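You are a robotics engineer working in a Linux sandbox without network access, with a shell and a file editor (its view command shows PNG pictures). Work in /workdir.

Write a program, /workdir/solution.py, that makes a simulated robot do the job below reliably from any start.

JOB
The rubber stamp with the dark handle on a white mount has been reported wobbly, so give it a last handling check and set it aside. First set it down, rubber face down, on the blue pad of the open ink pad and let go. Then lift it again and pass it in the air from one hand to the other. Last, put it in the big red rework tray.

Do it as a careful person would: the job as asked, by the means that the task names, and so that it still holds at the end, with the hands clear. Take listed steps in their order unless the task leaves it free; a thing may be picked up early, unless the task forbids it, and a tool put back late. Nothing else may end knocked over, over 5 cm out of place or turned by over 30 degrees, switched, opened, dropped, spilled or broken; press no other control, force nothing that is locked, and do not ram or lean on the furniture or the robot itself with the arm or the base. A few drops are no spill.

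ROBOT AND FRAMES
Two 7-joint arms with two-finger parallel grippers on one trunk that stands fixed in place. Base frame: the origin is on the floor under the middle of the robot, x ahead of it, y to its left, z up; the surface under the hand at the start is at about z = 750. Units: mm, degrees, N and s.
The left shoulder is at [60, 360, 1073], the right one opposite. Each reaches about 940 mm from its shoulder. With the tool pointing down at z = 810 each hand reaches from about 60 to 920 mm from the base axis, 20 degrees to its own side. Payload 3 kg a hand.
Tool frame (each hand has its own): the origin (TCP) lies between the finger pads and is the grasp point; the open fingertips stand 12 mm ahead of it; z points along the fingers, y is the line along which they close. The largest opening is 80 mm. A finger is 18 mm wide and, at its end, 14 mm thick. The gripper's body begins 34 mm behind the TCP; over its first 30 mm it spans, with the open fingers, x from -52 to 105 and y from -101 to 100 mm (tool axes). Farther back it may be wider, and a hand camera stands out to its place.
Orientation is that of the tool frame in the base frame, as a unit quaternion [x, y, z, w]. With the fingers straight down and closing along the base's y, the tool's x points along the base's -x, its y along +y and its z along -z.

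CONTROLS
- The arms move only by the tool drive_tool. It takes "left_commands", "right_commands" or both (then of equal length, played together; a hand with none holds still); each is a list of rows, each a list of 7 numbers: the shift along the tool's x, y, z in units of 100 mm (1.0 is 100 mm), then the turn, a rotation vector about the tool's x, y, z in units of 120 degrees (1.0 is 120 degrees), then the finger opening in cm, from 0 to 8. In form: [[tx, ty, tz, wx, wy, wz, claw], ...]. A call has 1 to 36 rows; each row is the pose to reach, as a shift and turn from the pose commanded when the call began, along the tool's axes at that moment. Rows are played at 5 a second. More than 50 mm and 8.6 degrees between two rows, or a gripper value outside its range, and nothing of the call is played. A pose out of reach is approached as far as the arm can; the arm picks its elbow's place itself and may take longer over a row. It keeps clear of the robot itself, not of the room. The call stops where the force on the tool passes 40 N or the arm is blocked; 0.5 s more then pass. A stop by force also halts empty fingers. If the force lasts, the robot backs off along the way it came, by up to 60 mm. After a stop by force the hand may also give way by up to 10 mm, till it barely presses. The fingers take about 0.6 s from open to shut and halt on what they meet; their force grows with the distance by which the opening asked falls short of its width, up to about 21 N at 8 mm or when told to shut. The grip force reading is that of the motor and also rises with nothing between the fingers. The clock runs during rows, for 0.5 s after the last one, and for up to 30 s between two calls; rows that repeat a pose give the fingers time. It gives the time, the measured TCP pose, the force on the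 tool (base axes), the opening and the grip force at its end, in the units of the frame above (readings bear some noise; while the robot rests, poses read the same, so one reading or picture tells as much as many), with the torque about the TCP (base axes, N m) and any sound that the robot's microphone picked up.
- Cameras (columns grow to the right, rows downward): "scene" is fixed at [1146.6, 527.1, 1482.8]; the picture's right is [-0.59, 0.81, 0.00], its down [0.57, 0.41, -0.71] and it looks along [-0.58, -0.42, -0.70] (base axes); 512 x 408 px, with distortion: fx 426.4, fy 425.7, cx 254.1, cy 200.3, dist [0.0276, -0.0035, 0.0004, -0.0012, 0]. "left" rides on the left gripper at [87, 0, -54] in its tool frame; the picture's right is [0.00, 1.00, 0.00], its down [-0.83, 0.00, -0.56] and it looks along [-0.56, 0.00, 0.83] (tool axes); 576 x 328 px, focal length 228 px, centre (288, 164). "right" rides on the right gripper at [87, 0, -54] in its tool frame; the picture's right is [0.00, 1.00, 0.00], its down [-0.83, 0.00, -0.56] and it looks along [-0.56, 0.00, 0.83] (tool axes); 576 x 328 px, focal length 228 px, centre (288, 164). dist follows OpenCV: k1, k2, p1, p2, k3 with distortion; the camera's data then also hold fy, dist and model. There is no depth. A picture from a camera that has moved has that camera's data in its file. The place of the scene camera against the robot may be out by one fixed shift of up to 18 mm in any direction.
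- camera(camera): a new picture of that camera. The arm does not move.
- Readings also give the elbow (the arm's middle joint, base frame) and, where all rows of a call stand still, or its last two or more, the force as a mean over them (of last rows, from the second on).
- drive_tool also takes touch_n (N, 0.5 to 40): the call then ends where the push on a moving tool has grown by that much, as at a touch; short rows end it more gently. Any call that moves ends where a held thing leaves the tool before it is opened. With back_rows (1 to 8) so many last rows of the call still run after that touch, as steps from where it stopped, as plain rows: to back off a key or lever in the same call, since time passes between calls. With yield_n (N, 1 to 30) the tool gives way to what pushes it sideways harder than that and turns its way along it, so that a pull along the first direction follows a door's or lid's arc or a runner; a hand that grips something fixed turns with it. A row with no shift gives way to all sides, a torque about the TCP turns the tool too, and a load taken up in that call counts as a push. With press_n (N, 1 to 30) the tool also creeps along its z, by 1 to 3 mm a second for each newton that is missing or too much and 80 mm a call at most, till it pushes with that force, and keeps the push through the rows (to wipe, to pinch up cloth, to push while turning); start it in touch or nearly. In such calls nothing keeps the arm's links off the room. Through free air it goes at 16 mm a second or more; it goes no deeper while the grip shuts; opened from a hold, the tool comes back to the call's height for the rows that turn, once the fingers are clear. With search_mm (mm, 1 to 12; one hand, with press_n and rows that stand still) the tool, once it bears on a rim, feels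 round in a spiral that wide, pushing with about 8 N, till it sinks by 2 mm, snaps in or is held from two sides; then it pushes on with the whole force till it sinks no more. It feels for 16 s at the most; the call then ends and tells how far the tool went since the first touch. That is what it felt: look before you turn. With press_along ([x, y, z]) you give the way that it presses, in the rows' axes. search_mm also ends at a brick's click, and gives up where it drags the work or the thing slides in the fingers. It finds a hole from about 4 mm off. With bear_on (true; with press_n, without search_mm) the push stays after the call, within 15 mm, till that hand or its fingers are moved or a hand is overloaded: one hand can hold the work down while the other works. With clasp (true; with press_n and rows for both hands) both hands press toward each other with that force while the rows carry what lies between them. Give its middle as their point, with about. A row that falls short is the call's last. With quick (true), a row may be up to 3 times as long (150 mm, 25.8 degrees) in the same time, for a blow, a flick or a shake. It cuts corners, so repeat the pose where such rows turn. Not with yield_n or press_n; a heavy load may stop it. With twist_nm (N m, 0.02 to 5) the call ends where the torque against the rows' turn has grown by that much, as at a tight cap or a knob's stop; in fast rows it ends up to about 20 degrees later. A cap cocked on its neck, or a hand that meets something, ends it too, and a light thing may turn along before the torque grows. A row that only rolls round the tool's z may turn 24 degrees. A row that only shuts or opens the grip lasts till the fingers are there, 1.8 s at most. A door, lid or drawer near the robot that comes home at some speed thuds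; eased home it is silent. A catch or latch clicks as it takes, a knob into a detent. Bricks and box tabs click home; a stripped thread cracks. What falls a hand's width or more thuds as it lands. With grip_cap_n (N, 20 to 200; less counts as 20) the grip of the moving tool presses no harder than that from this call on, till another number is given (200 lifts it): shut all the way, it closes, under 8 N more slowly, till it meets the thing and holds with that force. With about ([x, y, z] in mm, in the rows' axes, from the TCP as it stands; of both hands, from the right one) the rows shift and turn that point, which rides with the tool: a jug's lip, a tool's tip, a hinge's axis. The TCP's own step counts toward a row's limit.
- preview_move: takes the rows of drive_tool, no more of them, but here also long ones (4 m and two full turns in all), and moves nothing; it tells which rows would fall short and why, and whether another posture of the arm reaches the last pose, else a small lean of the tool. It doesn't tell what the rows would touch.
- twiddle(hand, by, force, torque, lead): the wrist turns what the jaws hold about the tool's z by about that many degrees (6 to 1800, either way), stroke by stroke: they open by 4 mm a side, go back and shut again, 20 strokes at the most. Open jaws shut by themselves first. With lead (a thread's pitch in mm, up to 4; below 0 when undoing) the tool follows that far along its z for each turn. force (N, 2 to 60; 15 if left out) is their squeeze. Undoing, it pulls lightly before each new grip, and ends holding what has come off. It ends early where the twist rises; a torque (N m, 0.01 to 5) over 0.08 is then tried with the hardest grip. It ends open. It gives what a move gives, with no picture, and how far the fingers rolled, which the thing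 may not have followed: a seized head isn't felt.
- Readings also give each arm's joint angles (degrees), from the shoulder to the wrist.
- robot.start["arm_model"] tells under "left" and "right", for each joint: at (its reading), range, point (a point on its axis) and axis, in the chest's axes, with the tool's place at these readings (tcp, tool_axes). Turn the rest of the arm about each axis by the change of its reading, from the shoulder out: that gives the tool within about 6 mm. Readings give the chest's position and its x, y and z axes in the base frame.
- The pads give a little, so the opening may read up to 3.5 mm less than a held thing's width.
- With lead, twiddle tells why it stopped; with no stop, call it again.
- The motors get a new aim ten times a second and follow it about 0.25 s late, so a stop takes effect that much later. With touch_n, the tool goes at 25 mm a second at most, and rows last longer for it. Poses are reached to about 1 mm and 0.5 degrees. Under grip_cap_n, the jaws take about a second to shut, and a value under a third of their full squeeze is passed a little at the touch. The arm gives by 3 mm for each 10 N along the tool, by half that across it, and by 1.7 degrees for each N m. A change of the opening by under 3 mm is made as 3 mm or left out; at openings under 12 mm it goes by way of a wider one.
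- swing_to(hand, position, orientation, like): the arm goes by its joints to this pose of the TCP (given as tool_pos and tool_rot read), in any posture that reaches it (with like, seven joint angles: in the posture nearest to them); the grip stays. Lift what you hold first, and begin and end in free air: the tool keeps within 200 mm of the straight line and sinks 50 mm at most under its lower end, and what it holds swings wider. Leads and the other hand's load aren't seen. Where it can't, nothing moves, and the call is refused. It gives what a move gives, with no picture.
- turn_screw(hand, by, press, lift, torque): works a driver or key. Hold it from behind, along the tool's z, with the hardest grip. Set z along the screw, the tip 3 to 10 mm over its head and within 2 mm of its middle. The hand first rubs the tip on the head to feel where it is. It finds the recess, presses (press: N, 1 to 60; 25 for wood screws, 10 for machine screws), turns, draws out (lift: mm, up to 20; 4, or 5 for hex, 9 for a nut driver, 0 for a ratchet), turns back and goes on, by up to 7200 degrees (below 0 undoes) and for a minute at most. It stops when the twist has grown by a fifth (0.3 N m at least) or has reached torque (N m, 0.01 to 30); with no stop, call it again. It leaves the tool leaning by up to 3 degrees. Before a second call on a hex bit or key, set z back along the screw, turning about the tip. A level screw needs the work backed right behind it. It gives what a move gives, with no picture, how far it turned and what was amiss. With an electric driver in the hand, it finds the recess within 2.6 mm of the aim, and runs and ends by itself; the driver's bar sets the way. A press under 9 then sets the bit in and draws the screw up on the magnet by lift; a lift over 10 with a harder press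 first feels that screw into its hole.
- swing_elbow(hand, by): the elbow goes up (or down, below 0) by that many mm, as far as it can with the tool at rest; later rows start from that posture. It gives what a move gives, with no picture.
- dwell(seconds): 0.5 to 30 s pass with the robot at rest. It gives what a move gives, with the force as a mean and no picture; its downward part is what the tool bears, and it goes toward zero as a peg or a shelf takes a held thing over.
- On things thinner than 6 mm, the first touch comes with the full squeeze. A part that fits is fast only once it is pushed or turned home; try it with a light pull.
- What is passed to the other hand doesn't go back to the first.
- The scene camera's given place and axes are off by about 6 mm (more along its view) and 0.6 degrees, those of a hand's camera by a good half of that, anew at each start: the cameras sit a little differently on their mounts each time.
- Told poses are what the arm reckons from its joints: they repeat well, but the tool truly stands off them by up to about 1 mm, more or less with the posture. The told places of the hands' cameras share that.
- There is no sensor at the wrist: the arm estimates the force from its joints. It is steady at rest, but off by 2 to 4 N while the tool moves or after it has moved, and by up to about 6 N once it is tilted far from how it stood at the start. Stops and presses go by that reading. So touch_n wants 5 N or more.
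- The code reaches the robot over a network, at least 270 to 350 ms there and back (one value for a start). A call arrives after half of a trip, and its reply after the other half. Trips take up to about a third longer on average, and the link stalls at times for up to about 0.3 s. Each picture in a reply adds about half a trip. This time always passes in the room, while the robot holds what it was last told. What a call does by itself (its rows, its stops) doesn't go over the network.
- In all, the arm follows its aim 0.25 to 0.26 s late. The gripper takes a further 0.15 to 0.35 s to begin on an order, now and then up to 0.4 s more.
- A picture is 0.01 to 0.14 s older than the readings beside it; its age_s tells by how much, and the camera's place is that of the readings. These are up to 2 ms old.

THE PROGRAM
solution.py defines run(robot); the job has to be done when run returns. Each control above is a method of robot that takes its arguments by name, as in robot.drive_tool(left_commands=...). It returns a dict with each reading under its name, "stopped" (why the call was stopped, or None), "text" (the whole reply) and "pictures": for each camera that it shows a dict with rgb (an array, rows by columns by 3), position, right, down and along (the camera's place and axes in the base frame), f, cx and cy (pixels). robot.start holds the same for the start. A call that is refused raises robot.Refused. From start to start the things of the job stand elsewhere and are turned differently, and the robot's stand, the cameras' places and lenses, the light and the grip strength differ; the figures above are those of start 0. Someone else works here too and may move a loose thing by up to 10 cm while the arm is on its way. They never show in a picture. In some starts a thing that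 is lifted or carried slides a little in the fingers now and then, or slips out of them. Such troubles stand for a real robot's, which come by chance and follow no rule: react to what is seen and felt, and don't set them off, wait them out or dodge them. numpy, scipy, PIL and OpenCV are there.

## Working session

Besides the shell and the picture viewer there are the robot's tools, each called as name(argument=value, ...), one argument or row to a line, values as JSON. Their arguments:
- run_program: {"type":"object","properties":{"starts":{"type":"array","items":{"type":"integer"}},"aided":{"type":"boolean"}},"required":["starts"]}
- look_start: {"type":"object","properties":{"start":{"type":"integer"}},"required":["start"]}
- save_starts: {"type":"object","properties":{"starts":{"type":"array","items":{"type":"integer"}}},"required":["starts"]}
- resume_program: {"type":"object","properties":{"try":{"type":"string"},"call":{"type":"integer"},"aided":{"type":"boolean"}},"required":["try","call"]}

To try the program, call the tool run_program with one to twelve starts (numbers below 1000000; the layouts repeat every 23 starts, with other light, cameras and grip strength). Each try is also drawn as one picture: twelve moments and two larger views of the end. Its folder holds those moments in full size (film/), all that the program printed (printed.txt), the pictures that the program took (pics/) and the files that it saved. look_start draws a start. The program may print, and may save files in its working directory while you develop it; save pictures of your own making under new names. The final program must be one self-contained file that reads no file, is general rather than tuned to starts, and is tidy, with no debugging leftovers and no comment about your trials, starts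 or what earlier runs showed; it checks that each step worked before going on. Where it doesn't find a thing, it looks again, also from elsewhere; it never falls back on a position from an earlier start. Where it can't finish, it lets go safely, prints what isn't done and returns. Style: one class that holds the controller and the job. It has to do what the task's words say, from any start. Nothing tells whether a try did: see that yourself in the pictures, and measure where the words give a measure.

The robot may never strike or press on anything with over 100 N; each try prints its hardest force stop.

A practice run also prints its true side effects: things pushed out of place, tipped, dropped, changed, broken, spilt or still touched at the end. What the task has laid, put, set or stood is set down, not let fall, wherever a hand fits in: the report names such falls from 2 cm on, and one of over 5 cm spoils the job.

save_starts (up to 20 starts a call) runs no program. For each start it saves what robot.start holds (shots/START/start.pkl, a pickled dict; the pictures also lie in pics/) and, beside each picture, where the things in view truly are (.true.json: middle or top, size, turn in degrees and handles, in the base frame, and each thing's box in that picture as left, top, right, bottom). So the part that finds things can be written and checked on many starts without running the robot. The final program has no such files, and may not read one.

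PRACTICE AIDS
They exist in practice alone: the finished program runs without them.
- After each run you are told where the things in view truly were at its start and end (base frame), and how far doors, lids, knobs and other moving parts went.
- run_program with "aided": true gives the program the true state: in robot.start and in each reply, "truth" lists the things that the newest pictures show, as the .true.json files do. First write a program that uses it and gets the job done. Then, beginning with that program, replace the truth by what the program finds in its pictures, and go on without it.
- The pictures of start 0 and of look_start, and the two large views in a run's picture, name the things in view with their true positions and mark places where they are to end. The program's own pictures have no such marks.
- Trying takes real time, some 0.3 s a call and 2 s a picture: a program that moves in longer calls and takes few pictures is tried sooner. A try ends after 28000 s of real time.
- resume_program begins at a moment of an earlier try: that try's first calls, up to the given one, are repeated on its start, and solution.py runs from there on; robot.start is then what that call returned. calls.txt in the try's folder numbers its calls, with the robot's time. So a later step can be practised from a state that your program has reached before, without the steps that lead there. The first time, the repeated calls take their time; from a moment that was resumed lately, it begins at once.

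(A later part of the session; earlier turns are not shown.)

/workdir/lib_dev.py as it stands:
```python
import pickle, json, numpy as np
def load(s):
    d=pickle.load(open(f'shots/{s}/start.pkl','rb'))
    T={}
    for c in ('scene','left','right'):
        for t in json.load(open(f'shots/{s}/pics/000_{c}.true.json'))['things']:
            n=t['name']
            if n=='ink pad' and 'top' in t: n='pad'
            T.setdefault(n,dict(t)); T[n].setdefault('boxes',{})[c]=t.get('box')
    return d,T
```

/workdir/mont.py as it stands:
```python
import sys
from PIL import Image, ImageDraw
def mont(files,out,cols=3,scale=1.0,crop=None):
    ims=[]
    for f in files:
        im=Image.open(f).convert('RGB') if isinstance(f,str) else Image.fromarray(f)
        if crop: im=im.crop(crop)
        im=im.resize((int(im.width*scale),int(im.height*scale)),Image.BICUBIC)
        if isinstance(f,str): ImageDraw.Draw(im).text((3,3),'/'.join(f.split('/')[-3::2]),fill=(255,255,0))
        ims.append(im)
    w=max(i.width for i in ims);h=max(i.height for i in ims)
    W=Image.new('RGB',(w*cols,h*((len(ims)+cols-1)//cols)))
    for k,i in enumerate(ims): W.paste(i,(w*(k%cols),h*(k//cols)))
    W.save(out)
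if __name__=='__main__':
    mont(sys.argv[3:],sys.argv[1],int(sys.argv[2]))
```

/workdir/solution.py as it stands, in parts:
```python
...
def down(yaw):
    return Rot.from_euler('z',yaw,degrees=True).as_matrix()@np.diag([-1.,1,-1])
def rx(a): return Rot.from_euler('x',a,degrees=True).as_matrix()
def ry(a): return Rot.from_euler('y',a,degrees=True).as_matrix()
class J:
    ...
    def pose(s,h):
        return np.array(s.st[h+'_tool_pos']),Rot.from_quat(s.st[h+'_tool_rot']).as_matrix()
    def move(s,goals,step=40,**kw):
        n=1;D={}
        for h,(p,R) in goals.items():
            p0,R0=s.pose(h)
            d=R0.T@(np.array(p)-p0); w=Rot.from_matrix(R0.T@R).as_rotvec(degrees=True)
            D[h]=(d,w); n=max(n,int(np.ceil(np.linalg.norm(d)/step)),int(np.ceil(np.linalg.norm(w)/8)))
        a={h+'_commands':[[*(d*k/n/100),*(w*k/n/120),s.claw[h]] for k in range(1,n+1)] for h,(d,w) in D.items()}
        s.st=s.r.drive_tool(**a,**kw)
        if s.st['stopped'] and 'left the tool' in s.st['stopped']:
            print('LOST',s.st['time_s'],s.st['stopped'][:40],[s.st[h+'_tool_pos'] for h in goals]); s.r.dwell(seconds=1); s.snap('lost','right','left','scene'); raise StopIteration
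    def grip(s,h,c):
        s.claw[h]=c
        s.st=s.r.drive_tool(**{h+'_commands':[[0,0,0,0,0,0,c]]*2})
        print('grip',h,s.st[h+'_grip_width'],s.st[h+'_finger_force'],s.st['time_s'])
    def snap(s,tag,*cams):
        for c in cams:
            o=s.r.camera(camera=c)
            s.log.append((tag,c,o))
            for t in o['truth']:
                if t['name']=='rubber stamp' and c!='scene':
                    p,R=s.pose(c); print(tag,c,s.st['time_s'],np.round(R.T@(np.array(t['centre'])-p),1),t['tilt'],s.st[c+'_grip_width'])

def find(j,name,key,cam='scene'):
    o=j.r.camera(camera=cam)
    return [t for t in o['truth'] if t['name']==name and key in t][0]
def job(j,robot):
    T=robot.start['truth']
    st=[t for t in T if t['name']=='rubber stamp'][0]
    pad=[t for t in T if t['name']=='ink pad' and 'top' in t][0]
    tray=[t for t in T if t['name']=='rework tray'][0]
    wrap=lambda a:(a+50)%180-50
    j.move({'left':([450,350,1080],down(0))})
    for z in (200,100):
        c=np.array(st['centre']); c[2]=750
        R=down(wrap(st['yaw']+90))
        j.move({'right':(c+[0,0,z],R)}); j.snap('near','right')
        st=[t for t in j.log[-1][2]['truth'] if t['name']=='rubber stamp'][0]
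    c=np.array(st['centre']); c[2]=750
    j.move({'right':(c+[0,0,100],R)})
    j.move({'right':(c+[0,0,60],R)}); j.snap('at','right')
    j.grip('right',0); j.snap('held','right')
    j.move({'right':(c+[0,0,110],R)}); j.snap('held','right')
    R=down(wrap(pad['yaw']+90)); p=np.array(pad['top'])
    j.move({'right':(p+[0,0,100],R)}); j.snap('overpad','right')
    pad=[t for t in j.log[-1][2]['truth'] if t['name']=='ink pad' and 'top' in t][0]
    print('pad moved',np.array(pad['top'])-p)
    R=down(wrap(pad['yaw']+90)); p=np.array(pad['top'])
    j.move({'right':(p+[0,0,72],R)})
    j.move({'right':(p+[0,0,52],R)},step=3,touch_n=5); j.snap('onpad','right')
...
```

View /workdir/pics/a.png

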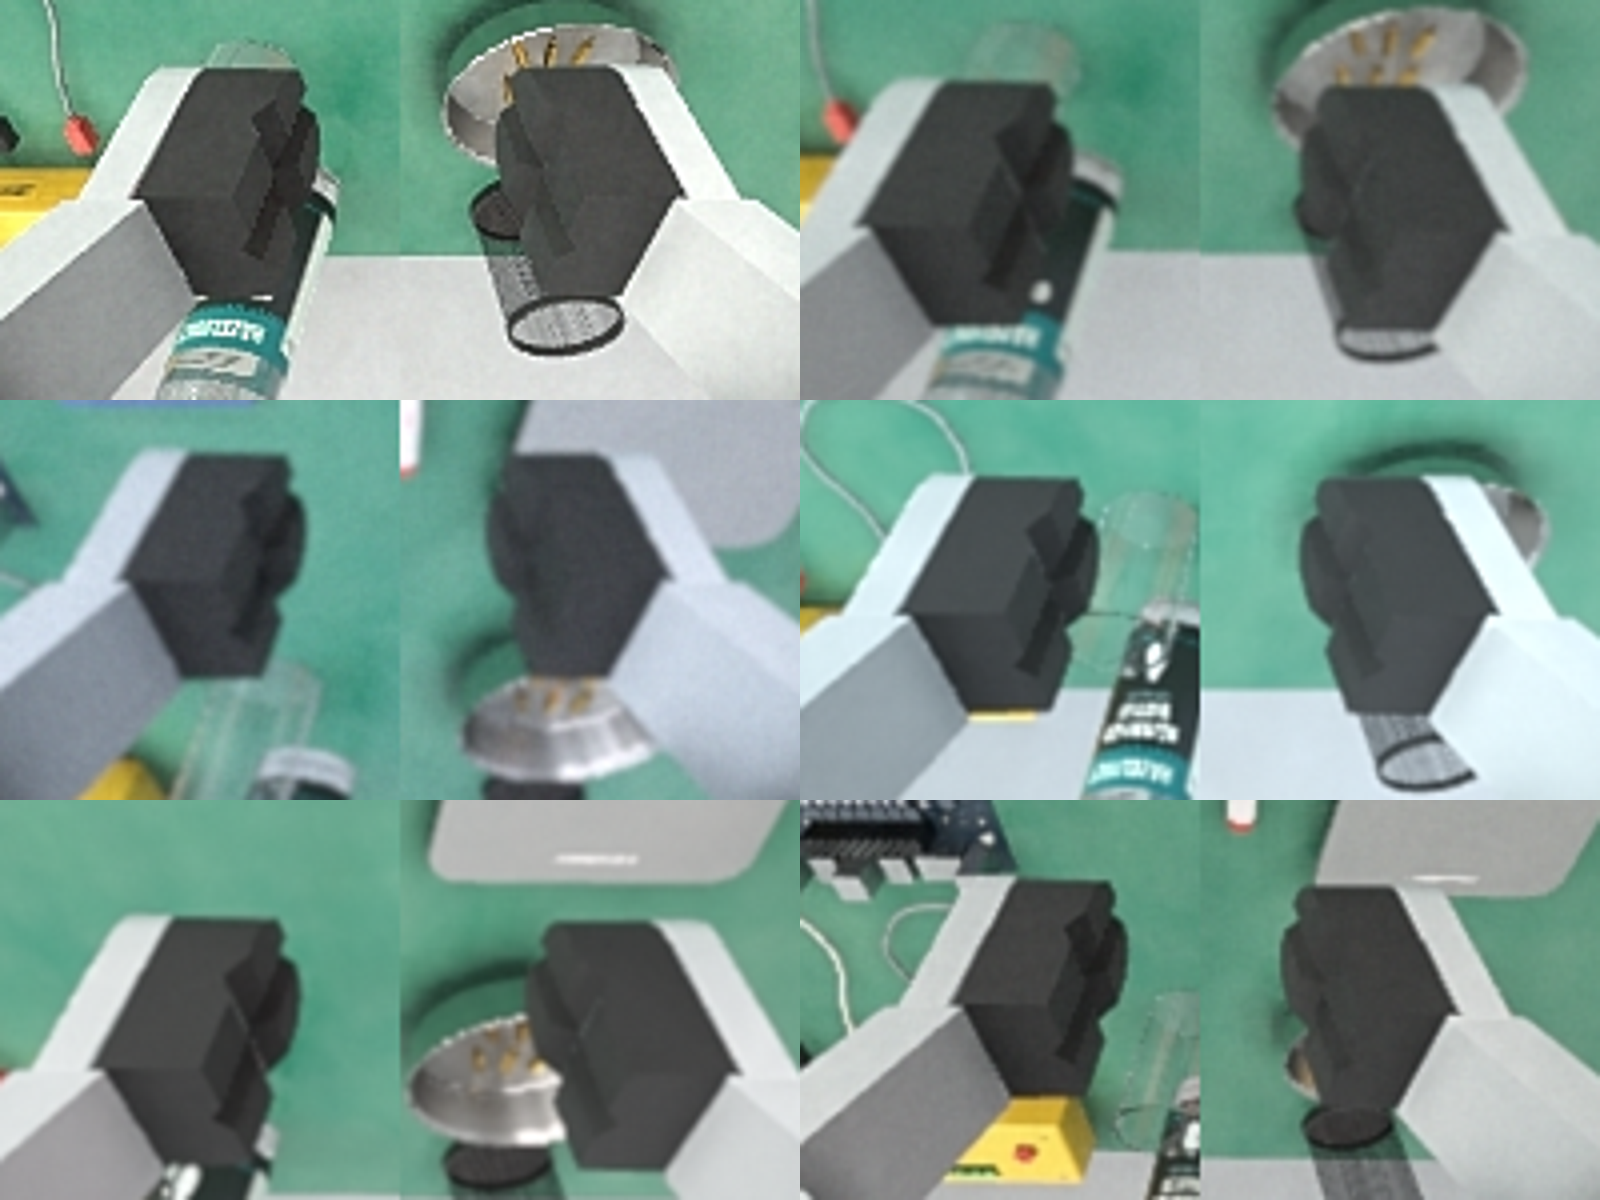

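View /workdir/pics/b.png

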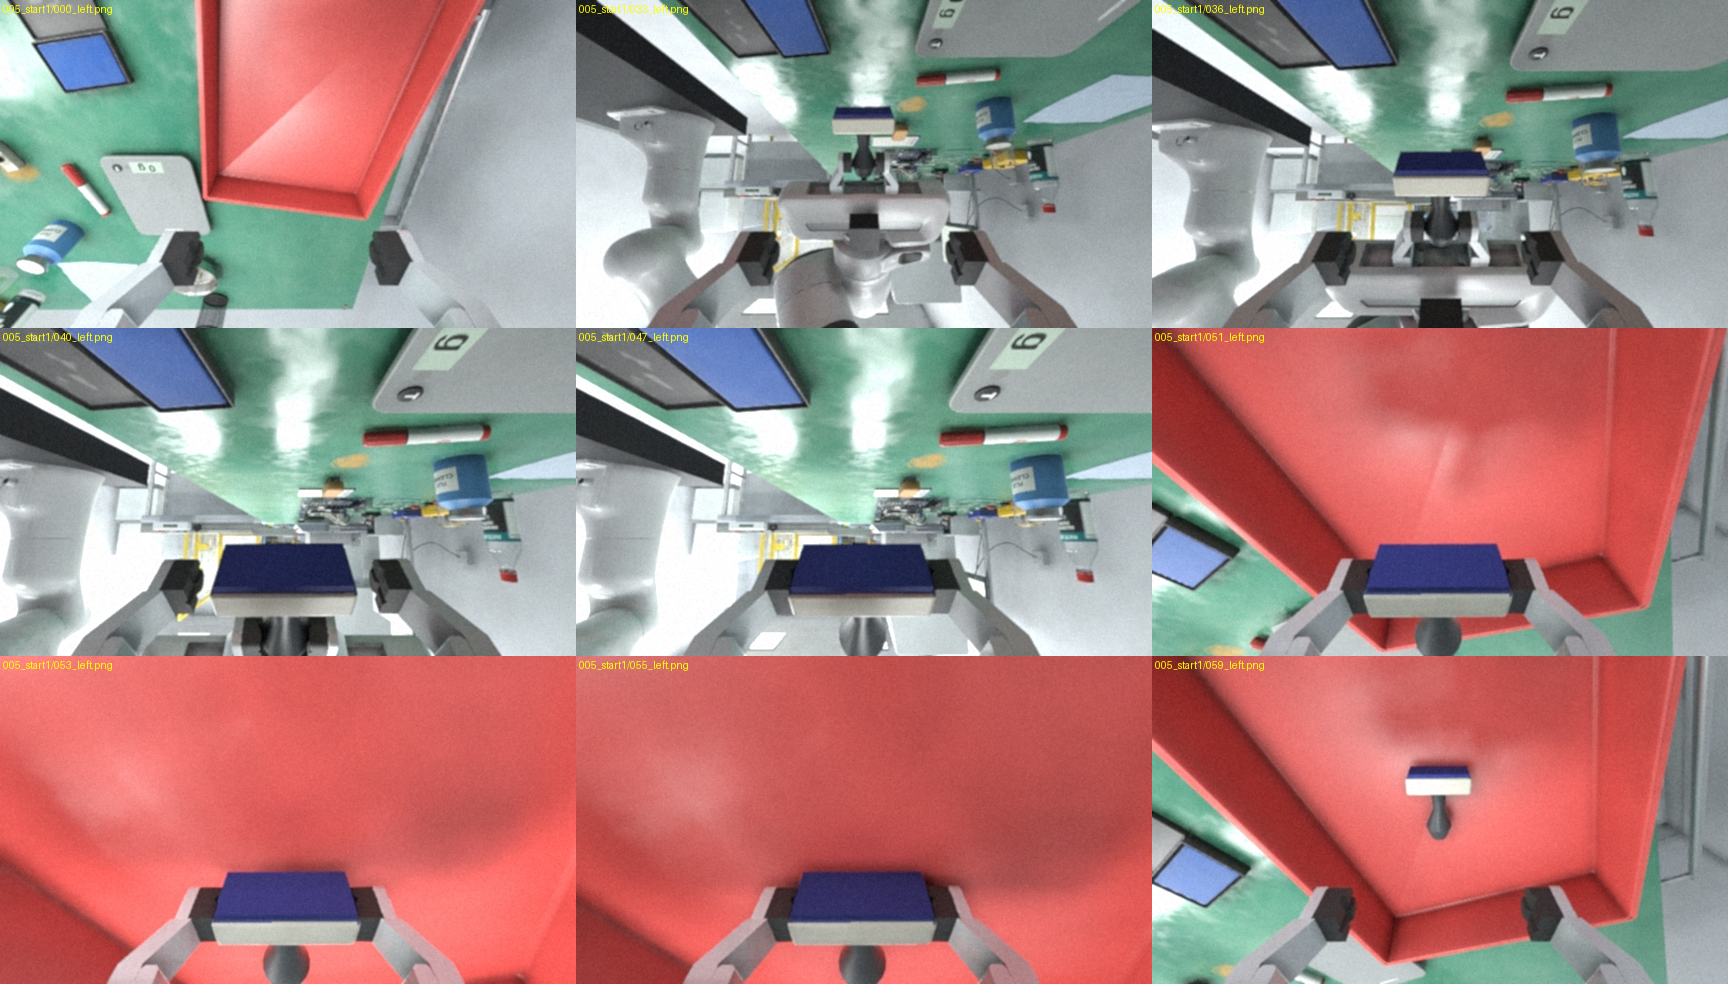

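```bash
cd /workdir; python3 - <<'E'
from lib_dev import *
from scipy.spatial.transform import Rotation as Rot
for s in range(0,40,5):
    d,T=load(s)
    for h in ('left','right'):
        v=d['pictures'][h]; R=Rot.from_quat(d[h+'_tool_rot']).as_matrix()
        print(s,h,v['f'],v['cx'],v['cy'],v['rgb'].shape,'dist' in v,np.round(R.T@(v['position']-d[h+'_tool_pos']),1),np.round(R.T@v['along'],3),end=' | ')
    v=d['pictures']['scene'];print(v['f'],v.get('dist',[0])[0],v['rgb'].shape)
E
cat > vis.py <<'E'
import cv2
import numpy as np
from scipy.spatial.transform import Rotation as Rot

def project(view, points):
    """Pixels (column, row) of base-frame points."""
    d = np.asarray(points, float) - view["position"]
    z = np.maximum(d @ view["along"], 1.0)
    x, y = d @ view["right"] / z, d @ view["down"] / z
    if view.get("dist") is not None:
        k1, k2, p1, p2, k3 = view["dist"][:5]
        r2 = np.minimum(x * x + y * y, 2.0)
        k = 1 + r2 * (k1 + r2 * (k2 + r2 * k3))
        x, y = x * k + 2 * p1 * x * y + p2 * (r2 + 2 * x * x), y * k + p1 * (r2 + 2 * y * y) + 2 * p2 * x * y
    return np.stack([view["cx"] - 0.5 + view["f"] * x, view["cy"] - 0.5 + view.get("fy", view["f"]) * y], -1)

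def sample(image, pixels):
    px = np.asarray(pixels, np.float32)
    return cv2.remap(image, px[..., 0], px[..., 1], cv2.INTER_LINEAR, borderMode=cv2.BORDER_REPLICATE)
E
python3 - <<'E'
import sys; sys.path.insert(0,'/workdir')
import os; os.chdir('/workdir')
from vis import *
from lib_dev import *
from scipy.optimize import minimize
# outline of the dark tip: polyline in the tool frame (y measured outward from the pad's face)
def pts(g,half):
    zt,zb,yo,xw=g
    L=np.array([[xw,3,zt],[xw,yo,zt],[xw,yo,zb],[-xw,yo,zb],[-xw,3,zb]])
    t=np.linspace(.15,.85,8)[:,None]
    P=np.concatenate([a+(b-a)*t for a,b in zip(L,L[1:])]); D=np.repeat(np.diff(L,axis=0),8,0)
    P[:,1]+=half
    return np.concatenate([P,P*[1,-1,1]]),np.concatenate([D,D*[1,-1,1]])
V=[]
for s in range(40):
    d,T=load(s)
    for h in ('left','right'):
        v=d['pictures'][h]; R=Rot.from_quat(d[h+'_tool_rot']).as_matrix()
        w=dict(v); w['position']=R.T@(v['position']-d[h+'_tool_pos'])
        for k in ('right','down','along'): w[k]=R.T@v[k]
        w['g']=np.log(cv2.GaussianBlur(v['rgb'].astype(np.float32).mean(2),(0,0),.8)+20)
        V.append(w)
def score(w,g,sh):
    P,D=pts(g,40)
    u=project(w,P[None]-np.atleast_2d(sh)[:,None]); t=project(w,P+D*.01)-project(w,P); t/=np.linalg.norm(t,axis=1)[:,None]
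    n=np.stack([-t[:,1],t[:,0]],1)*np.sign(P[:,1:2])*-1
    return np.clip(sample(w['g'],u+n*1)-sample(w['g'],u-n*1),-.5,.5).mean(1)
g=np.array([9.,-9,9.5,9])
G=np.stack(np.meshgrid(*[np.arange(-8,8.1,1.)]*3),-1).reshape(-1,3)
print(score(V[0],g,G).max(),score(V[0],g,G).min())
for it in range(3):
    S=[]
    for w in V:
        b=G[score(w,g,G).argmax()]
        for k in (.08,.03):
            G2=b+G*k; b=G2[score(w,g,G2).argmax()]
        S.append(b)
    S=np.array(S); m=S.mean(0); print(g,m,S.std(0),np.abs(S).max(0),np.percentile([score(w,g,b)[0] for w,b in zip(V,S)],[0,10,50]))
    r=minimize(lambda x:-np.mean([score(w,x[:4],b+[x[4],0,x[5]])[0] for w,b in zip(V,S)]),[*g,0,0],method='Powell',options=dict(xtol=.02,ftol=1e-4)); g=r.x[:4]; print(r.x)
E
```

```text
0 left 227.8 288.0 164.0 (328, 576, 3) False [ 87.8   1.2 -53.8] [-0.563  0.     0.826] | 0 right 227.8 288.0 164.0 (328, 576, 3) False [ 86.    0.1 -54.1] [-0.564 -0.001  0.826] | 426.4 0.0276 (408, 512, 3)
5 left 227.8 288.0 164.0 (328, 576, 3) False [ 88.    0.3 -53.8] [-0.562 -0.001  0.827] | 5 right 227.8 288.0 164.0 (328, 576, 3) False [ 86.1   0.5 -53.9] [-0.562 -0.002  0.827] | 532.0 0.0276 (408, 512, 3)
10 left 227.8 288.0 164.0 (328, 576, 3) False [ 88.1   1.7 -53.9] [-0.562  0.001  0.827] | 10 right 227.8 288.0 164.0 (328, 576, 3) False [ 86.    0.7 -54.2] [-0.562 -0.     0.827] | 398.7 0.0276 (408, 512, 3)
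15 left 227.8 288.0 164.0 (328, 576, 3) False [ 88.    2.1 -54. ] [-0.562 -0.001  0.827] | 15 right 227.8 288.0 164.0 (328, 576, 3) False [ 85.6   0.4 -54.1] [-0.562 -0.001  0.827] | 379.6 0.0276 (408, 512, 3)
20 left 227.8 288.0 164.0 (328, 576, 3) False [ 89.2  -0.7 -54.1] [-0.562  0.001  0.827] | 20 right 227.8 288.0 164.0 (328, 576, 3) False [ 86.4   1.  -53.9] [-0.562 -0.001  0.827] | 453.2 0.0276 (408, 512, 3)
25 left 227.8 288.0 164.0 (328, 576, 3) False [ 88.    1.7 -54. ] [-0.562 -0.     0.828] | 25 right 227.8 288.0 164.0 (328, 576, 3) False [ 85.9   0.7 -54.3] [-0.561 -0.     0.828] | 407.7 0.0276 (408, 512, 3)
30 left 227.8 288.0 164.0 (328, 576, 3) False [ 84.9  -1.5 -54.2] [-0.562 -0.003  0.827] | 30 right 227.8 288.0 164.0 (328, 576, 3) False [ 87.5  -0.7 -54.4] [-0.561 -0.003  0.828] | 341.3 0.0276 (408, 512, 3)
35 left 227.8 288.0 164.0 (328, 576, 3) False [ 87.3  -2.  -53.8] [-0.563  0.001  0.827] | 35 right 227.8 288.0 164.0 (328, 576, 3) False [ 86.9   0.2 -53.9] [-0.563  0.002  0.826] | 404.7 0.0276 (408, 512, 3)
0.31092238 -0.0610724
[ 9.  -9.   9.5  9. ] [ 0.976625 -0.061    -4.095875] [3.36789546 2.23211648 3.48515484] [8.08 6.12 8.88] [0.2202919  0.26387047 0.34219778]
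[ 8.40927391e+00 -9.02340050e+00  9.45067147e+00  9.25358905e+00
  2.86780061e-03 -6.52730045e-02]
[ 8.40927391 -9.0234005   9.45067147  9.25358905] [ 0.972625 -0.08175  -4.160125] [3.32506757 2.22557283 3.4947026 ] [7.37 6.3  8.88] [0.22297937 0.26984481 0.35258487]
[ 5.41288237 -9.00160649  9.4518184   9.36705271 -0.03136313 -0.02168159]
[ 5.41288237 -9.00160649  9.4518184   9.36705271] [ 0.47325  -0.27575  -4.233875] [3.31263746 2.19042563 3.41646729] [7.78 5.51 8.88] [0.18497622 0.38256983 0.46549957]
[ 5.41306100e+00 -9.00160356e+00  9.44393937e+00  9.36704790e+00
 -2.31976014e-06 -1.09771846e-06]
```

```bash
cd /workdir; cat > fing.py <<'E'
from vis import *
from lib_dev import *
from mont import mont
from scipy.optimize import minimize
def pts(g,half):
    zt,zb,yo,xw,yo2=g
    A=np.array([[xw,3,zt],[xw,yo,zt],[xw,yo2,zb],[-xw,yo2,zb]])
    B=np.array([[xw,yo,zt],[xw,yo,zb],[-xw,yo2,zb],[-xw,3,zb]])
    t=np.linspace(.2,.8,8)[:,None]
    P=np.concatenate([a+(b-a)*t for a,b in zip(A,B)]); D=np.repeat(B-A,8,0)
    P[:,1]+=half
    return np.concatenate([P,P*[1,-1,1]]),np.concatenate([D,D*[1,-1,1]])
V=[]
for s in range(40):
    d,T=load(s)
    for h in ('left','right'):
        v=d['pictures'][h]; R=Rot.from_quat(d[h+'_tool_rot']).as_matrix()
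        w=dict(v); w['told']=R.T@(v['position']-d[h+'_tool_pos']); w['position']=np.array([87,0,-54.])
        for k in ('right','down','along'): w[k]=R.T@v[k]
        w['g']=cv2.GaussianBlur(v['rgb'].astype(np.float32).mean(2),(0,0),.8)
        V.append(w)
def score(w,g,sh):
    P,D=pts(g,40)
    u=project(w,P[None]-np.atleast_2d(sh)[:,None]); t=project(w,P+D*.01)-project(w,P); t/=np.linalg.norm(t,axis=1)[:,None]
    n=np.stack([-t[:,1],t[:,0]],1)*np.sign(P[:,1:2])*-1
    return np.sqrt(np.clip(sample(w['g'],u+n*1)-sample(w['g'],u-n*1),0,None)+4).mean(1)
g=np.array([12.,-6,9.5,9,9])
G=np.stack(np.meshgrid(*[np.arange(-9,9.1,1.)]*3),-1).reshape(-1,3)
for it in range(4):
    S=[]
    for w in V:
        b=G[score(w,g,G).argmax()]
        for k in (.08,.03):
            G2=b+G*k; b=G2[score(w,g,G2).argmax()]
        S.append(b)
    S=np.array(S); m=S.mean(0); print(g.round(2),m.round(2),S.std(0).round(2),np.abs(S).max(0),np.percentile([score(w,g,b)[0] for w,b in zip(V,S)],[0,10,50]))
    r=minimize(lambda x:-np.mean([score(w,x,b-m)[0] for w,b in zip(V,S)]),g,method='Nelder-Mead',options=dict(xatol=.02,fatol=1e-4)); g0=g; g=r.x
told=np.array([w['told']-[87,0,-54] for w in V]); print(told.std(0),[np.corrcoef(told[:,i],S[:,i])[0,1].round(2) for i in range(3)], np.corrcoef(S.T).round(2))
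ims=[]
for w,b in list(zip(V,S))[:8]:
    im=cv2.resize(w['rgb'],None,fx=3,fy=3,interpolation=cv2.INTER_CUBIC)
    for u in project(w,pts(g0,40)[0]-b): cv2.circle(im,tuple(((u+.5)*3).astype(int)),1,(255,0,0),-1)
    ims.append(np.hstack([im[645:945,375:675],im[645:945,1053:1353]]))
mont(ims,'pics/a.png',2)
E
python3 fing.py; python3 - <<'E'
import pickle,json,glob,numpy as np
from scipy.spatial.transform import Rotation as Rot
L=pickle.load(open('/workdir/runs/005_start1/log.pkl','rb'))
print([ (t,c,o['pictures'][c]['position'].tolist()) for t,c,o in L[:4]])
E
```

```text
[12.  -6.   9.5  9.   9. ] [-0.06  0.24 -0.88] [3.04 1.97 3.67] [7.78 4.95 8.13] [5.91572428 6.3820539  7.4402144 ]
[13.35 -5.45 10.03  8.35  8.55] [0.02 0.22 0.01] [3.07 1.99 3.64] [7.63 5.   8.97] [5.87946844 6.38508797 7.48708105]
[13.27 -5.51 10.07  8.28  8.46] [-0.04  0.23  0.04] [3.05 1.97 3.64] [7.49 5.   8.95] [5.87574577 6.40140362 7.48757839]
[13.19 -5.53 10.11  8.28  8.44] [0.01 0.23 0.01] [3.06 1.97 3.64] [7.5  4.97 8.89] [5.87572956 6.39803042 7.48578215]
[1.30586132 1.12911877 0.23081634] [np.float64(-0.07), np.float64(0.05), np.float64(-0.09)] [[ 1.    0.04 -0.57]
 [ 0.04  1.   -0.01]
 [-0.57 -0.01  1.  ]]
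[('near', 'right', [640.9, -325.9, 1004.4]), ('near', 'right', [640.1, -325.9, 903.8]), ('at', 'right', [640.7, -325.5, 864.3]), ('held', 'right', [640.6, -325.6, 864.4])]
```

View /workdir/pics/a.png

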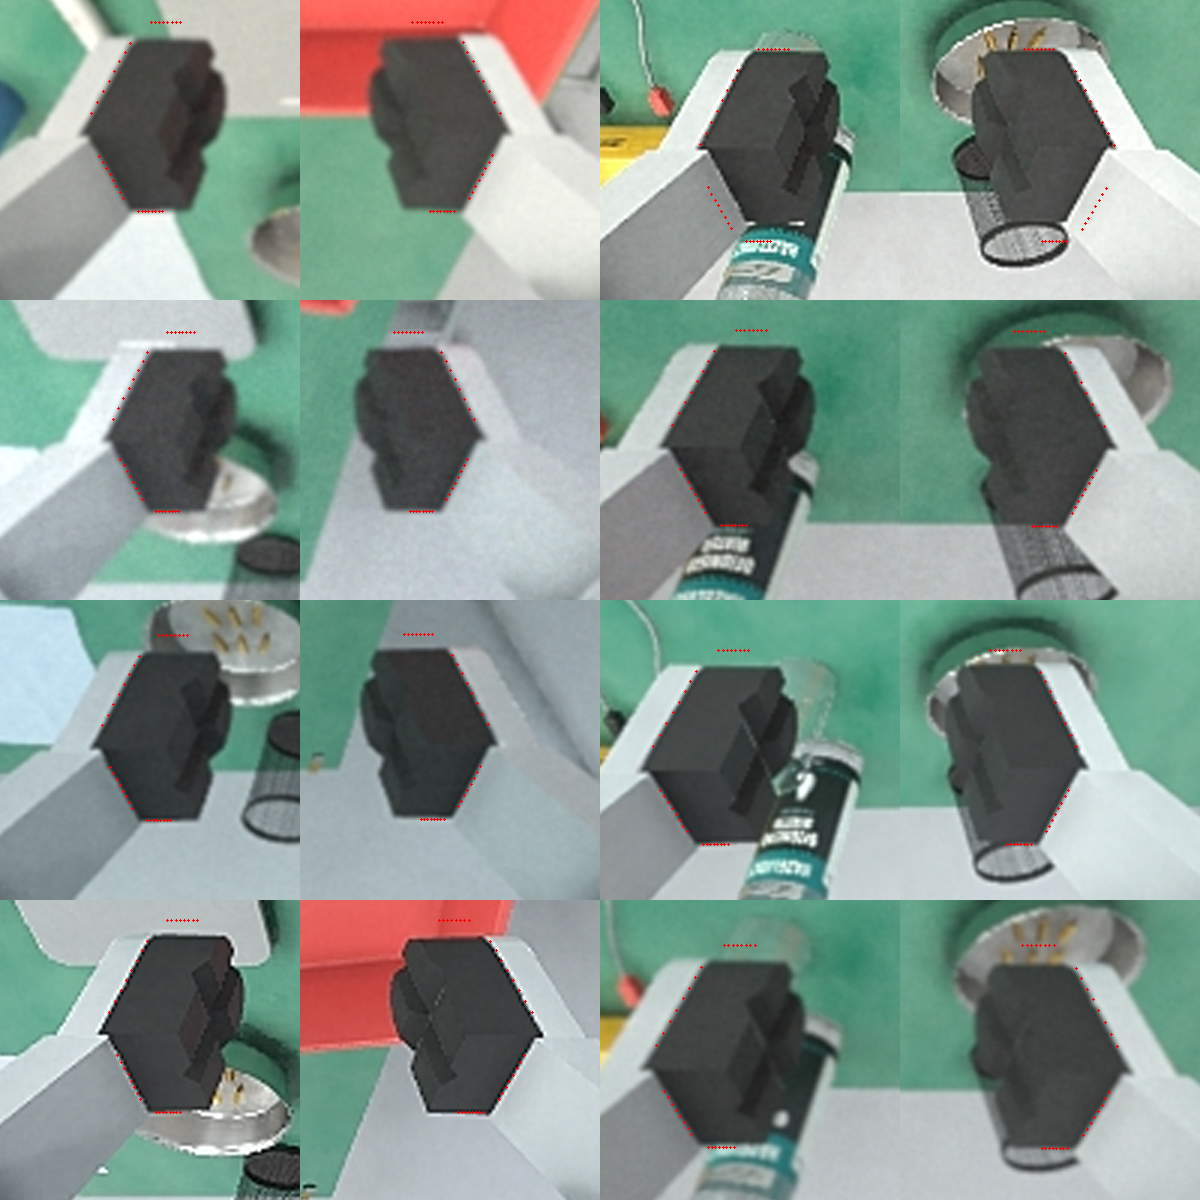

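```bash
cd /workdir; sed -i 's/^g=np.array(\[12.,-6,9.5,9,9\])/g=np.array([9.3,-5.5,10,8.3,8.5])/' fing.py; python3 fing.py
```

```text
[ 9.3 -5.5 10.   8.3  8.5] [-0.45  0.2  -0.1 ] [3.03 1.97 3.61] [7.1  4.97 7.6 ] [6.5232563  7.15237894 8.13675451]
[10.18 -5.23  9.91  8.67  8.69] [-0.01  0.2   0.02] [3.04 1.97 3.61] [6.79 4.97 7.71] [6.69080639 7.67794094 8.70761204]
[10.21 -5.27  9.92  8.61  8.65] [-0.03  0.2   0.02] [3.04 1.97 3.61] [6.79 4.97 7.71] [6.69779491 7.68897538 8.70894861]
[10.27 -5.31  9.98  8.55  8.61] [-0.02  0.2   0.01] [3.05 1.97 3.61] [6.76 4.97 7.68] [6.70148516 7.69617963 8.7056942 ]
[1.30586132 1.12911877 0.23081634] [np.float64(-0.06), np.float64(0.04), np.float64(-0.09)] [[ 1.    0.05 -0.59]
 [ 0.05  1.   -0.02]
 [-0.59 -0.02  1.  ]]
```

View /workdir/pics/a.png

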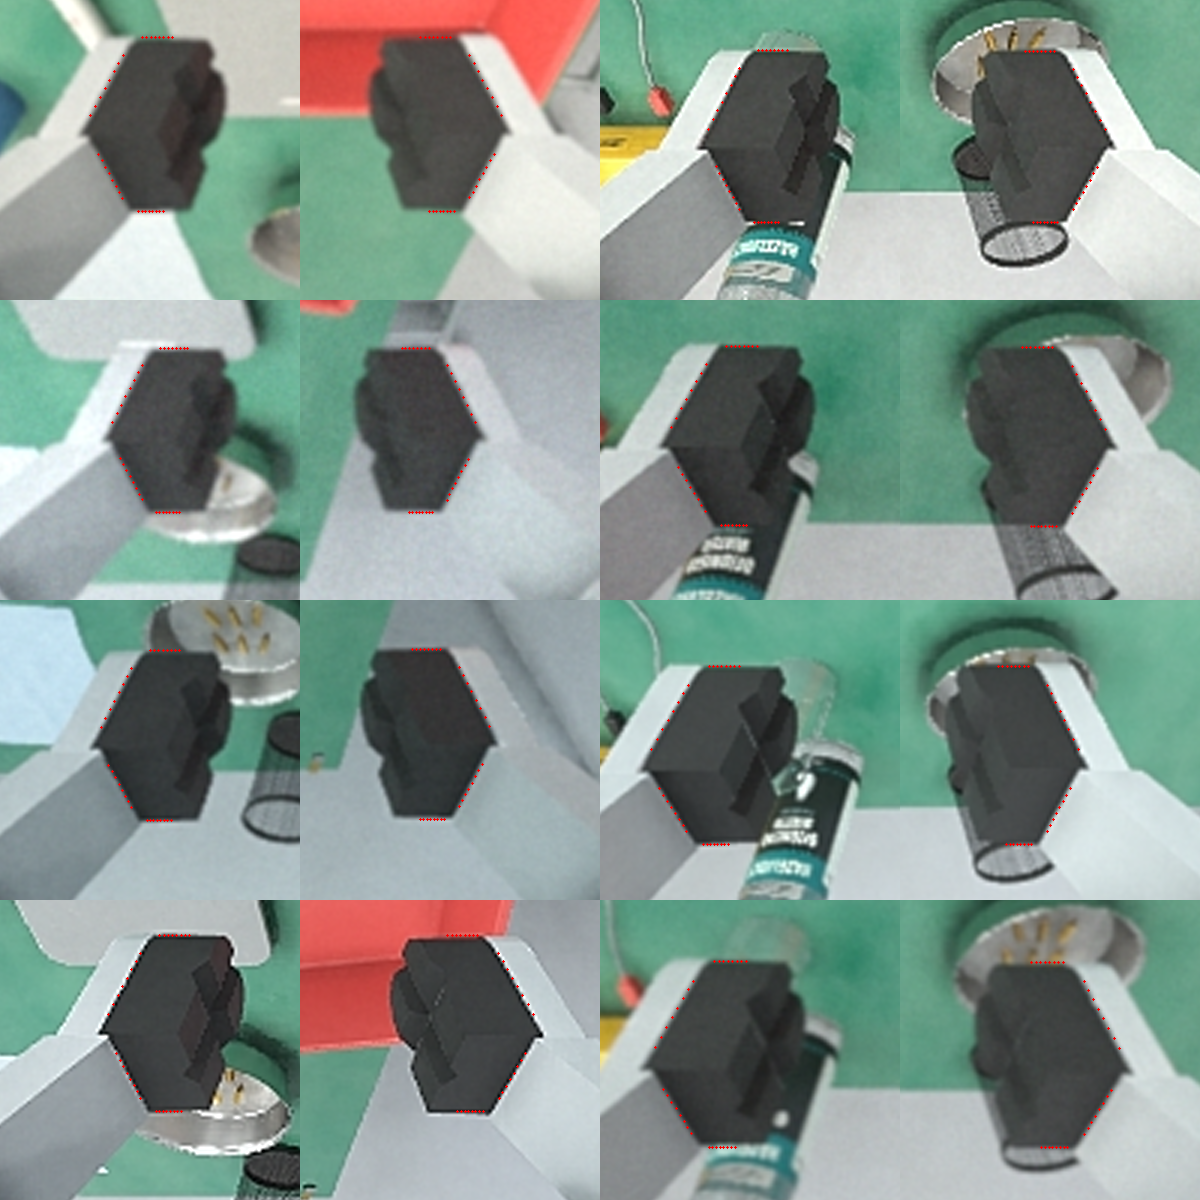

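```bash
cd /workdir; cp solution.py explore1.py; python3 - <<'E'
s=open('explore1.py').read()
head=s[:s.index('    def grip')].replace("raise StopIteration","pass").replace("s.snap('lost','right','left','scene');","")
body='''
    def grip(s,h,c):
        s.claw[h]=c
        s.st=s.r.drive_tool(**{h+'_commands':[[0,0,0,0,0,0,c]]*2})
    def snap(s,tag,c='right'):
        o=s.r.camera(camera=c)
        h=c if c!='scene' else 'right'
        s.log.append(dict(tag=tag,cam=c,view=o['pictures'][c],truth=o['truth'],pose=s.pose(h),width=s.st[h+'_grip_width']))
        t=[t for t in o['truth'] if t['name']=='rubber stamp']
        return t[0] if t else None
def job(j,robot):
    rng=np.random.default_rng(int(abs(robot.start['left_tool_pos'][0])*10))
    T=robot.start['truth']
    st=[t for t in T if t['name']=='rubber stamp'][0]
    pad=[t for t in T if t['name']=='ink pad' and 'top' in t][0]
    wrap=lambda a:(a+60)%180-60
    j.move({'left':([450,400,1100],down(0))}); j.snap('cal')
    for k in range(7):
        j.move({'right':([520,-200,1080],down(rng.uniform(-20,20))@ry(25))}); st=j.snap('survey') or st; st=j.snap('survey','scene') or st
        c=np.array(st['centre'])
        if c[2]<740 or c[1]>120 or c[0]>800: break
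        for z,dx in ((170,20),(130,-40),(90,20)):
            R=down(rng.uniform(-50,100))
            j.move({'right':([*(c+R[:,0]*dx+R[:,1]*rng.uniform(-30,30))[:2],st['foot_top_z'][0]+z+25],R)}); st=j.snap('near') or st
        c=np.array(st['centre']); R=down(wrap(st['yaw']+90))
        z=c[2]+(23 if st['tilt']<30 else 3)
        j.move({'right':([*c[:2],z+60],R)}); j.snap('above')
        j.move({'right':([*c[:2],z],R)},step=20,touch_n=10)
        j.grip('right',0); 
        j.move({'right':([*c[:2],z+60],R)}); j.snap('held')
        tgt=np.array(pad['top'][:2])+rng.uniform(-40,40,2) if k%3==0 else np.array([rng.uniform(480,680),rng.uniform(-330,-50)])
        j.move({'right':([*tgt,rng.uniform(850,900)],down(rng.uniform(-40,100))@ry(rng.uniform(-30,30))@rx(rng.uniform(-15,15)))}); j.snap('held')
        j.grip('right',8)
def run(robot):
    j=J(robot)
    try: job(j,robot)
    finally: pickle.dump(j.log,open('log.pkl','wb'))
'''
open('solution.py','w').write(head+body)
E
cp solution.py collect.py
```

```text
(no output)
```

run_program(
  starts=[4,7,9,11,13,18],
  aided=true,
)

```text
start 4: the program ran to its end; ended at 192 s after 128 calls; force stops 0; side effects: stamp was dropped, not set down; rubber stamp was let fall 10 cm into its place; picture: runs/006_start4/film.png
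truly, at the start (base frame, mm): rubber stamp middle [409.0, -296.0, 787.0], turned 70.0 degrees; ink pad top [577.0, -251.0, 764.0], turned 5.0 degrees; rework tray middle [765.0, 349.0, 785.0], turned 173.0 degrees; ink pad middle [574.0, -215.0, 758.0], turned 5.0 degrees; bench brush middle [700.0, -380.0, 767.0], turned -90.0 degrees; marker pen middle [760.0, -130.0, 759.0], turned -172.0 degrees; parts scale tare button middle [694.0, -35.0, 769.0], slid to -0.0 (shut 0.0, open 2.0); lot book middle [705.0, -520.0, 753.0], turned -90.0 degrees
truly, at the end (base frame, mm): rubber stamp middle [597.0, -327.0, 763.0], turned -93.0 degrees; ink pad top [577.0, -252.0, 764.0], turned 5.0 degrees; rework tray middle [765.0, 349.0, 785.0], turned 173.0 degrees; ink pad middle [574.0, -216.0, 758.0], turned 5.0 degrees; bench brush middle [700.0, -380.0, 767.0], turned -90.0 degrees; marker pen middle [760.0, -130.0, 759.0], turned -172.0 degrees; parts scale tare button middle [694.0, -35.0, 769.0], slid to -0.0 (shut 0.0, open 2.0); flux cleaner wick pot middle [890.0, -250.0, 799.0], turned 180.0 degrees; parts scale middle [780.0, 20.0, 759.0], turned -90.0 degrees
truly, parts that move: parts scale tare button slides from 0 (shut) to 2 (open) mm: -0 at the start, -0 to -0 on the way, -0 at the end

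start 7: the program ran to its end; ended at 205 s after 128 calls; force stops 0; side effects: stamp was dropped, not set down; rubber stamp was let fall 11 cm into its place; picture: runs/006_start7/film.png
truly, at the start (base frame, mm): rubber stamp middle [570.0, -223.0, 787.0], turned -98.0 degrees; ink pad top [663.0, -101.0, 764.0], turned 179.0 degrees; rework tray middle [862.0, 400.0, 785.0], turned -162.0 degrees; bench brush middle [750.0, -330.0, 767.0], turned -90.0 degrees; ink pad middle [662.0, -137.0, 758.0], turned 179.0 degrees; lot book middle [755.0, -470.0, 753.0], turned -90.0 degrees; marker pen middle [810.0, -80.0, 759.0], turned -172.0 degrees
truly, at the end (base frame, mm): rubber stamp middle [634.0, -8.0, 763.0], turned -67.0 degrees; ink pad top [663.0, -102.0, 764.0], turned 179.0 degrees; rework tray middle [862.0, 400.0, 785.0], turned -162.0 degrees; ink pad middle [662.0, -138.0, 758.0], turned 179.0 degrees; parts scale tare button middle [744.0, 15.0, 769.0], slid to -0.0 (shut 0.0, open 2.0); marker pen middle [815.0, -90.0, 760.0], turned -171.0 degrees; bench brush middle [750.0, -330.0, 767.0], turned -90.0 degrees; parts scale middle [830.0, 70.0, 759.0], turned -90.0 degrees; flux cleaner wick pot middle [940.0, -200.0, 799.0], turned -180.0 degrees; lot book middle [755.0, -470.0, 753.0], turned -90.0 degrees
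truly, parts that move: parts scale tare button slides from 0 (shut) to 2 (open) mm: -0 at the start, -0 to -0 on the way, -0 at the end

start 9: the program ran to its end; ended at 179 s after 129 calls; force stops 0; side effects: ink pad was pushed out of place; stamp was dropped, not set down; rubber stamp was let fall 14 cm into its place; picture: runs/006_start9/film.png
truly, at the start (base frame, mm): rubber stamp middle [467.0, -318.0, 787.0], turned -81.0 degrees; ink pad top [506.0, 27.0, 764.0], turned -124.0 degrees; rework tray middle [634.0, 380.0, 785.0], turned 93.0 degrees; bench brush middle [750.0, -330.0, 767.0], turned -90.0 degrees; parts scale tare button middle [744.0, 15.0, 769.0], slid to -0.0 (shut 0.0, open 2.0); marker pen middle [810.0, -80.0, 759.0], turned -172.0 degrees; ink pad middle [536.0, 7.0, 758.0], turned -124.0 degrees; flux cleaner wick pot middle [940.0, -200.0, 799.0], turned -180.0 degrees; parts scale middle [830.0, 70.0, 759.0], turned -90.0 degrees; lot book middle [755.0, -470.0, 753.0], turned -90.0 degrees
truly, at the end (base frame, mm): rubber stamp middle [480.0, 8.0, 763.0], turned -163.0 degrees; ink pad top [555.0, 53.0, 764.0], turned -154.0 degrees; rework tray middle [634.0, 380.0, 785.0], turned 93.0 degrees; ink pad middle [570.0, 20.0, 758.0], turned -154.0 degrees; parts scale tare button middle [744.0, 15.0, 769.0], slid to -0.0 (shut 0.0, open 2.0); parts scale middle [830.0, 70.0, 759.0], turned -90.0 degrees; marker pen middle [810.0, -80.0, 759.0], turned -172.0 degrees
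truly, parts that move: parts scale tare button slides from 0 (shut) to 2 (open) mm: -0 at the start, -0 to -0 on the way, -0 at the end
LOST 119.3 stopped in row 2 (right hand): the held  [[518.6, 79.1, 830.6]]

start 11: the program ran to its end; ended at 200 s after 128 calls; force stops 0; side effects: ink pad was pushed out of place; stamp was dropped, not set down; rubber stamp was let fall 8 cm into its place; picture: runs/006_start11/film.png
truly, at the start (base frame, mm): rubber stamp middle [462.0, -378.0, 787.0], turned 129.0 degrees; ink pad top [523.0, -246.0, 764.0], turned 51.0 degrees; rework tray middle [591.0, 283.0, 785.0], turned 4.0 degrees; ink pad middle [495.0, -223.0, 758.0], turned 51.0 degrees; bench brush middle [700.0, -380.0, 767.0], turned -90.0 degrees; parts scale tare button middle [694.0, -35.0, 769.0], slid to -0.0 (shut 0.0, open 2.0); lot book middle [705.0, -520.0, 753.0], turned -90.0 degrees; parts scale middle [780.0, 20.0, 759.0], turned -90.0 degrees; marker pen middle [760.0, -130.0, 759.0], turned -172.0 degrees
truly, at the end (base frame, mm): rubber stamp middle [577.0, -280.0, 763.0], turned 76.0 degrees; ink pad top [699.0, -165.0, 777.0], turned -63.0 degrees; rework tray middle [591.0, 283.0, 785.0], turned 4.0 degrees; bench brush middle [700.0, -380.0, 767.0], turned -90.0 degrees; ink pad middle [731.0, -148.0, 773.0], turned -63.0 degrees; marker pen middle [760.0, -130.0, 759.0], turned -173.0 degrees; parts scale tare button middle [694.0, -35.0, 769.0], slid to -0.0 (shut 0.0, open 2.0); lot book middle [705.0, -520.0, 753.0], turned -90.0 degrees; flux cleaner wick pot middle [890.0, -250.0, 799.0], turned 180.0 degrees; parts scale middle [780.0, 20.0, 759.0], turned -90.0 degrees
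truly, parts that move: parts scale tare button slides from 0 (shut) to 2 (open) mm: -0 at the start, -0 to -0 on the way, -0 at the end

start 13: the program ran to its end; ended at 204 s after 131 calls; force stops 0; side effects: stamp was dropped, not set down; rubber stamp was let fall 8 cm into its place; picture: runs/006_start13/film.png
truly, at the start (base frame, mm): rubber stamp middle [617.0, -397.0, 787.0], turned -55.0 degrees; ink pad top [541.0, -254.0, 764.0], turned 9.0 degrees; rework tray middle [563.0, 357.0, 785.0], turned -11.0 degrees; parts scale tare button middle [694.0, -35.0, 769.0], slid to -0.0 (shut 0.0, open 2.0); parts scale middle [780.0, 20.0, 759.0], turned -90.0 degrees; ink pad middle [535.0, -218.0, 758.0], turned 9.0 degrees; marker pen middle [760.0, -130.0, 759.0], turned -172.0 degrees; bench brush middle [700.0, -380.0, 767.0], turned -90.0 degrees
truly, at the end (base frame, mm): rubber stamp middle [555.0, -344.0, 787.0], turned 76.0 degrees; ink pad top [547.0, -251.0, 764.0], turned 11.0 degrees; rework tray middle [563.0, 357.0, 785.0], turned -11.0 degrees; ink pad middle [540.0, -216.0, 758.0], turned 11.0 degrees; bench brush middle [700.0, -380.0, 767.0], turned -90.0 degrees; marker pen middle [760.0, -130.0, 759.0], turned -172.0 degrees; parts scale tare button middle [694.0, -35.0, 769.0], slid to -0.0 (shut 0.0, open 2.0); lot book middle [705.0, -520.0, 753.0], turned -90.0 degrees; flux cleaner wick pot middle [890.0, -250.0, 799.0], turned -180.0 degrees; parts scale middle [780.0, 20.0, 759.0], turned -90.0 degrees
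truly, parts that move: parts scale tare button slides from 0 (shut) to 2 (open) mm: -0 at the start, -0 to -0 on the way, -0 at the end
LOST 53.9 stopped in row 2 (right hand): the held  [[506.5, -298.5, 835.5]]
LOST 87.2 stopped in row 2 (right hand): the held  [[485.1, -385.3, 826.4]]
LOST 167.6 stopped in row 2 (right hand): the held  [[595.6, -135.4, 829.4]]

start 18: the program ran to its end; ended at 203 s after 128 calls; force stops 0; side effects: stamp was dropped, not set down; rubber stamp was let fall 10 cm into its place; picture: runs/006_start18/film.png
truly, at the start (base frame, mm): rubber stamp middle [550.0, -242.0, 787.0], turned 19.0 degrees; ink pad top [489.0, -13.0, 764.0], turned 158.0 degrees; rework tray middle [544.0, 370.0, 785.0], turned -2.0 degrees; bench brush middle [650.0, -380.0, 767.0], turned -90.0 degrees; marker pen middle [710.0, -130.0, 759.0], turned -172.0 degrees; flux cleaner wick pot middle [840.0, -250.0, 799.0], turned 180.0 degrees; ink pad middle [475.0, -46.0, 758.0], turned 158.0 degrees; parts scale tare button middle [644.0, -35.0, 769.0], slid to -0.0 (shut 0.0, open 2.0); parts scale middle [730.0, 20.0, 759.0], turned -90.0 degrees; lot book middle [655.0, -520.0, 753.0], turned -90.0 degrees
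truly, at the end (base frame, mm): rubber stamp middle [422.0, -60.0, 773.0], turned -1.0 degrees; ink pad top [483.0, -13.0, 764.0], turned 160.0 degrees; rework tray middle [544.0, 370.0, 785.0], turned -2.0 degrees; ink pad middle [471.0, -47.0, 758.0], turned 160.0 degrees; parts scale tare button middle [644.0, -35.0, 769.0], slid to -0.0 (shut 0.0, open 2.0); marker pen middle [710.0, -130.0, 759.0], turned -172.0 degrees; parts scale middle [730.0, 20.0, 759.0], turned -90.0 degrees; bench brush middle [650.0, -380.0, 767.0], turned -90.0 degrees
truly, parts that move: parts scale tare button slides from 0 (shut) to 2 (open) mm: -0 at the start, -0 to -0 on the way, -0 at the end
```

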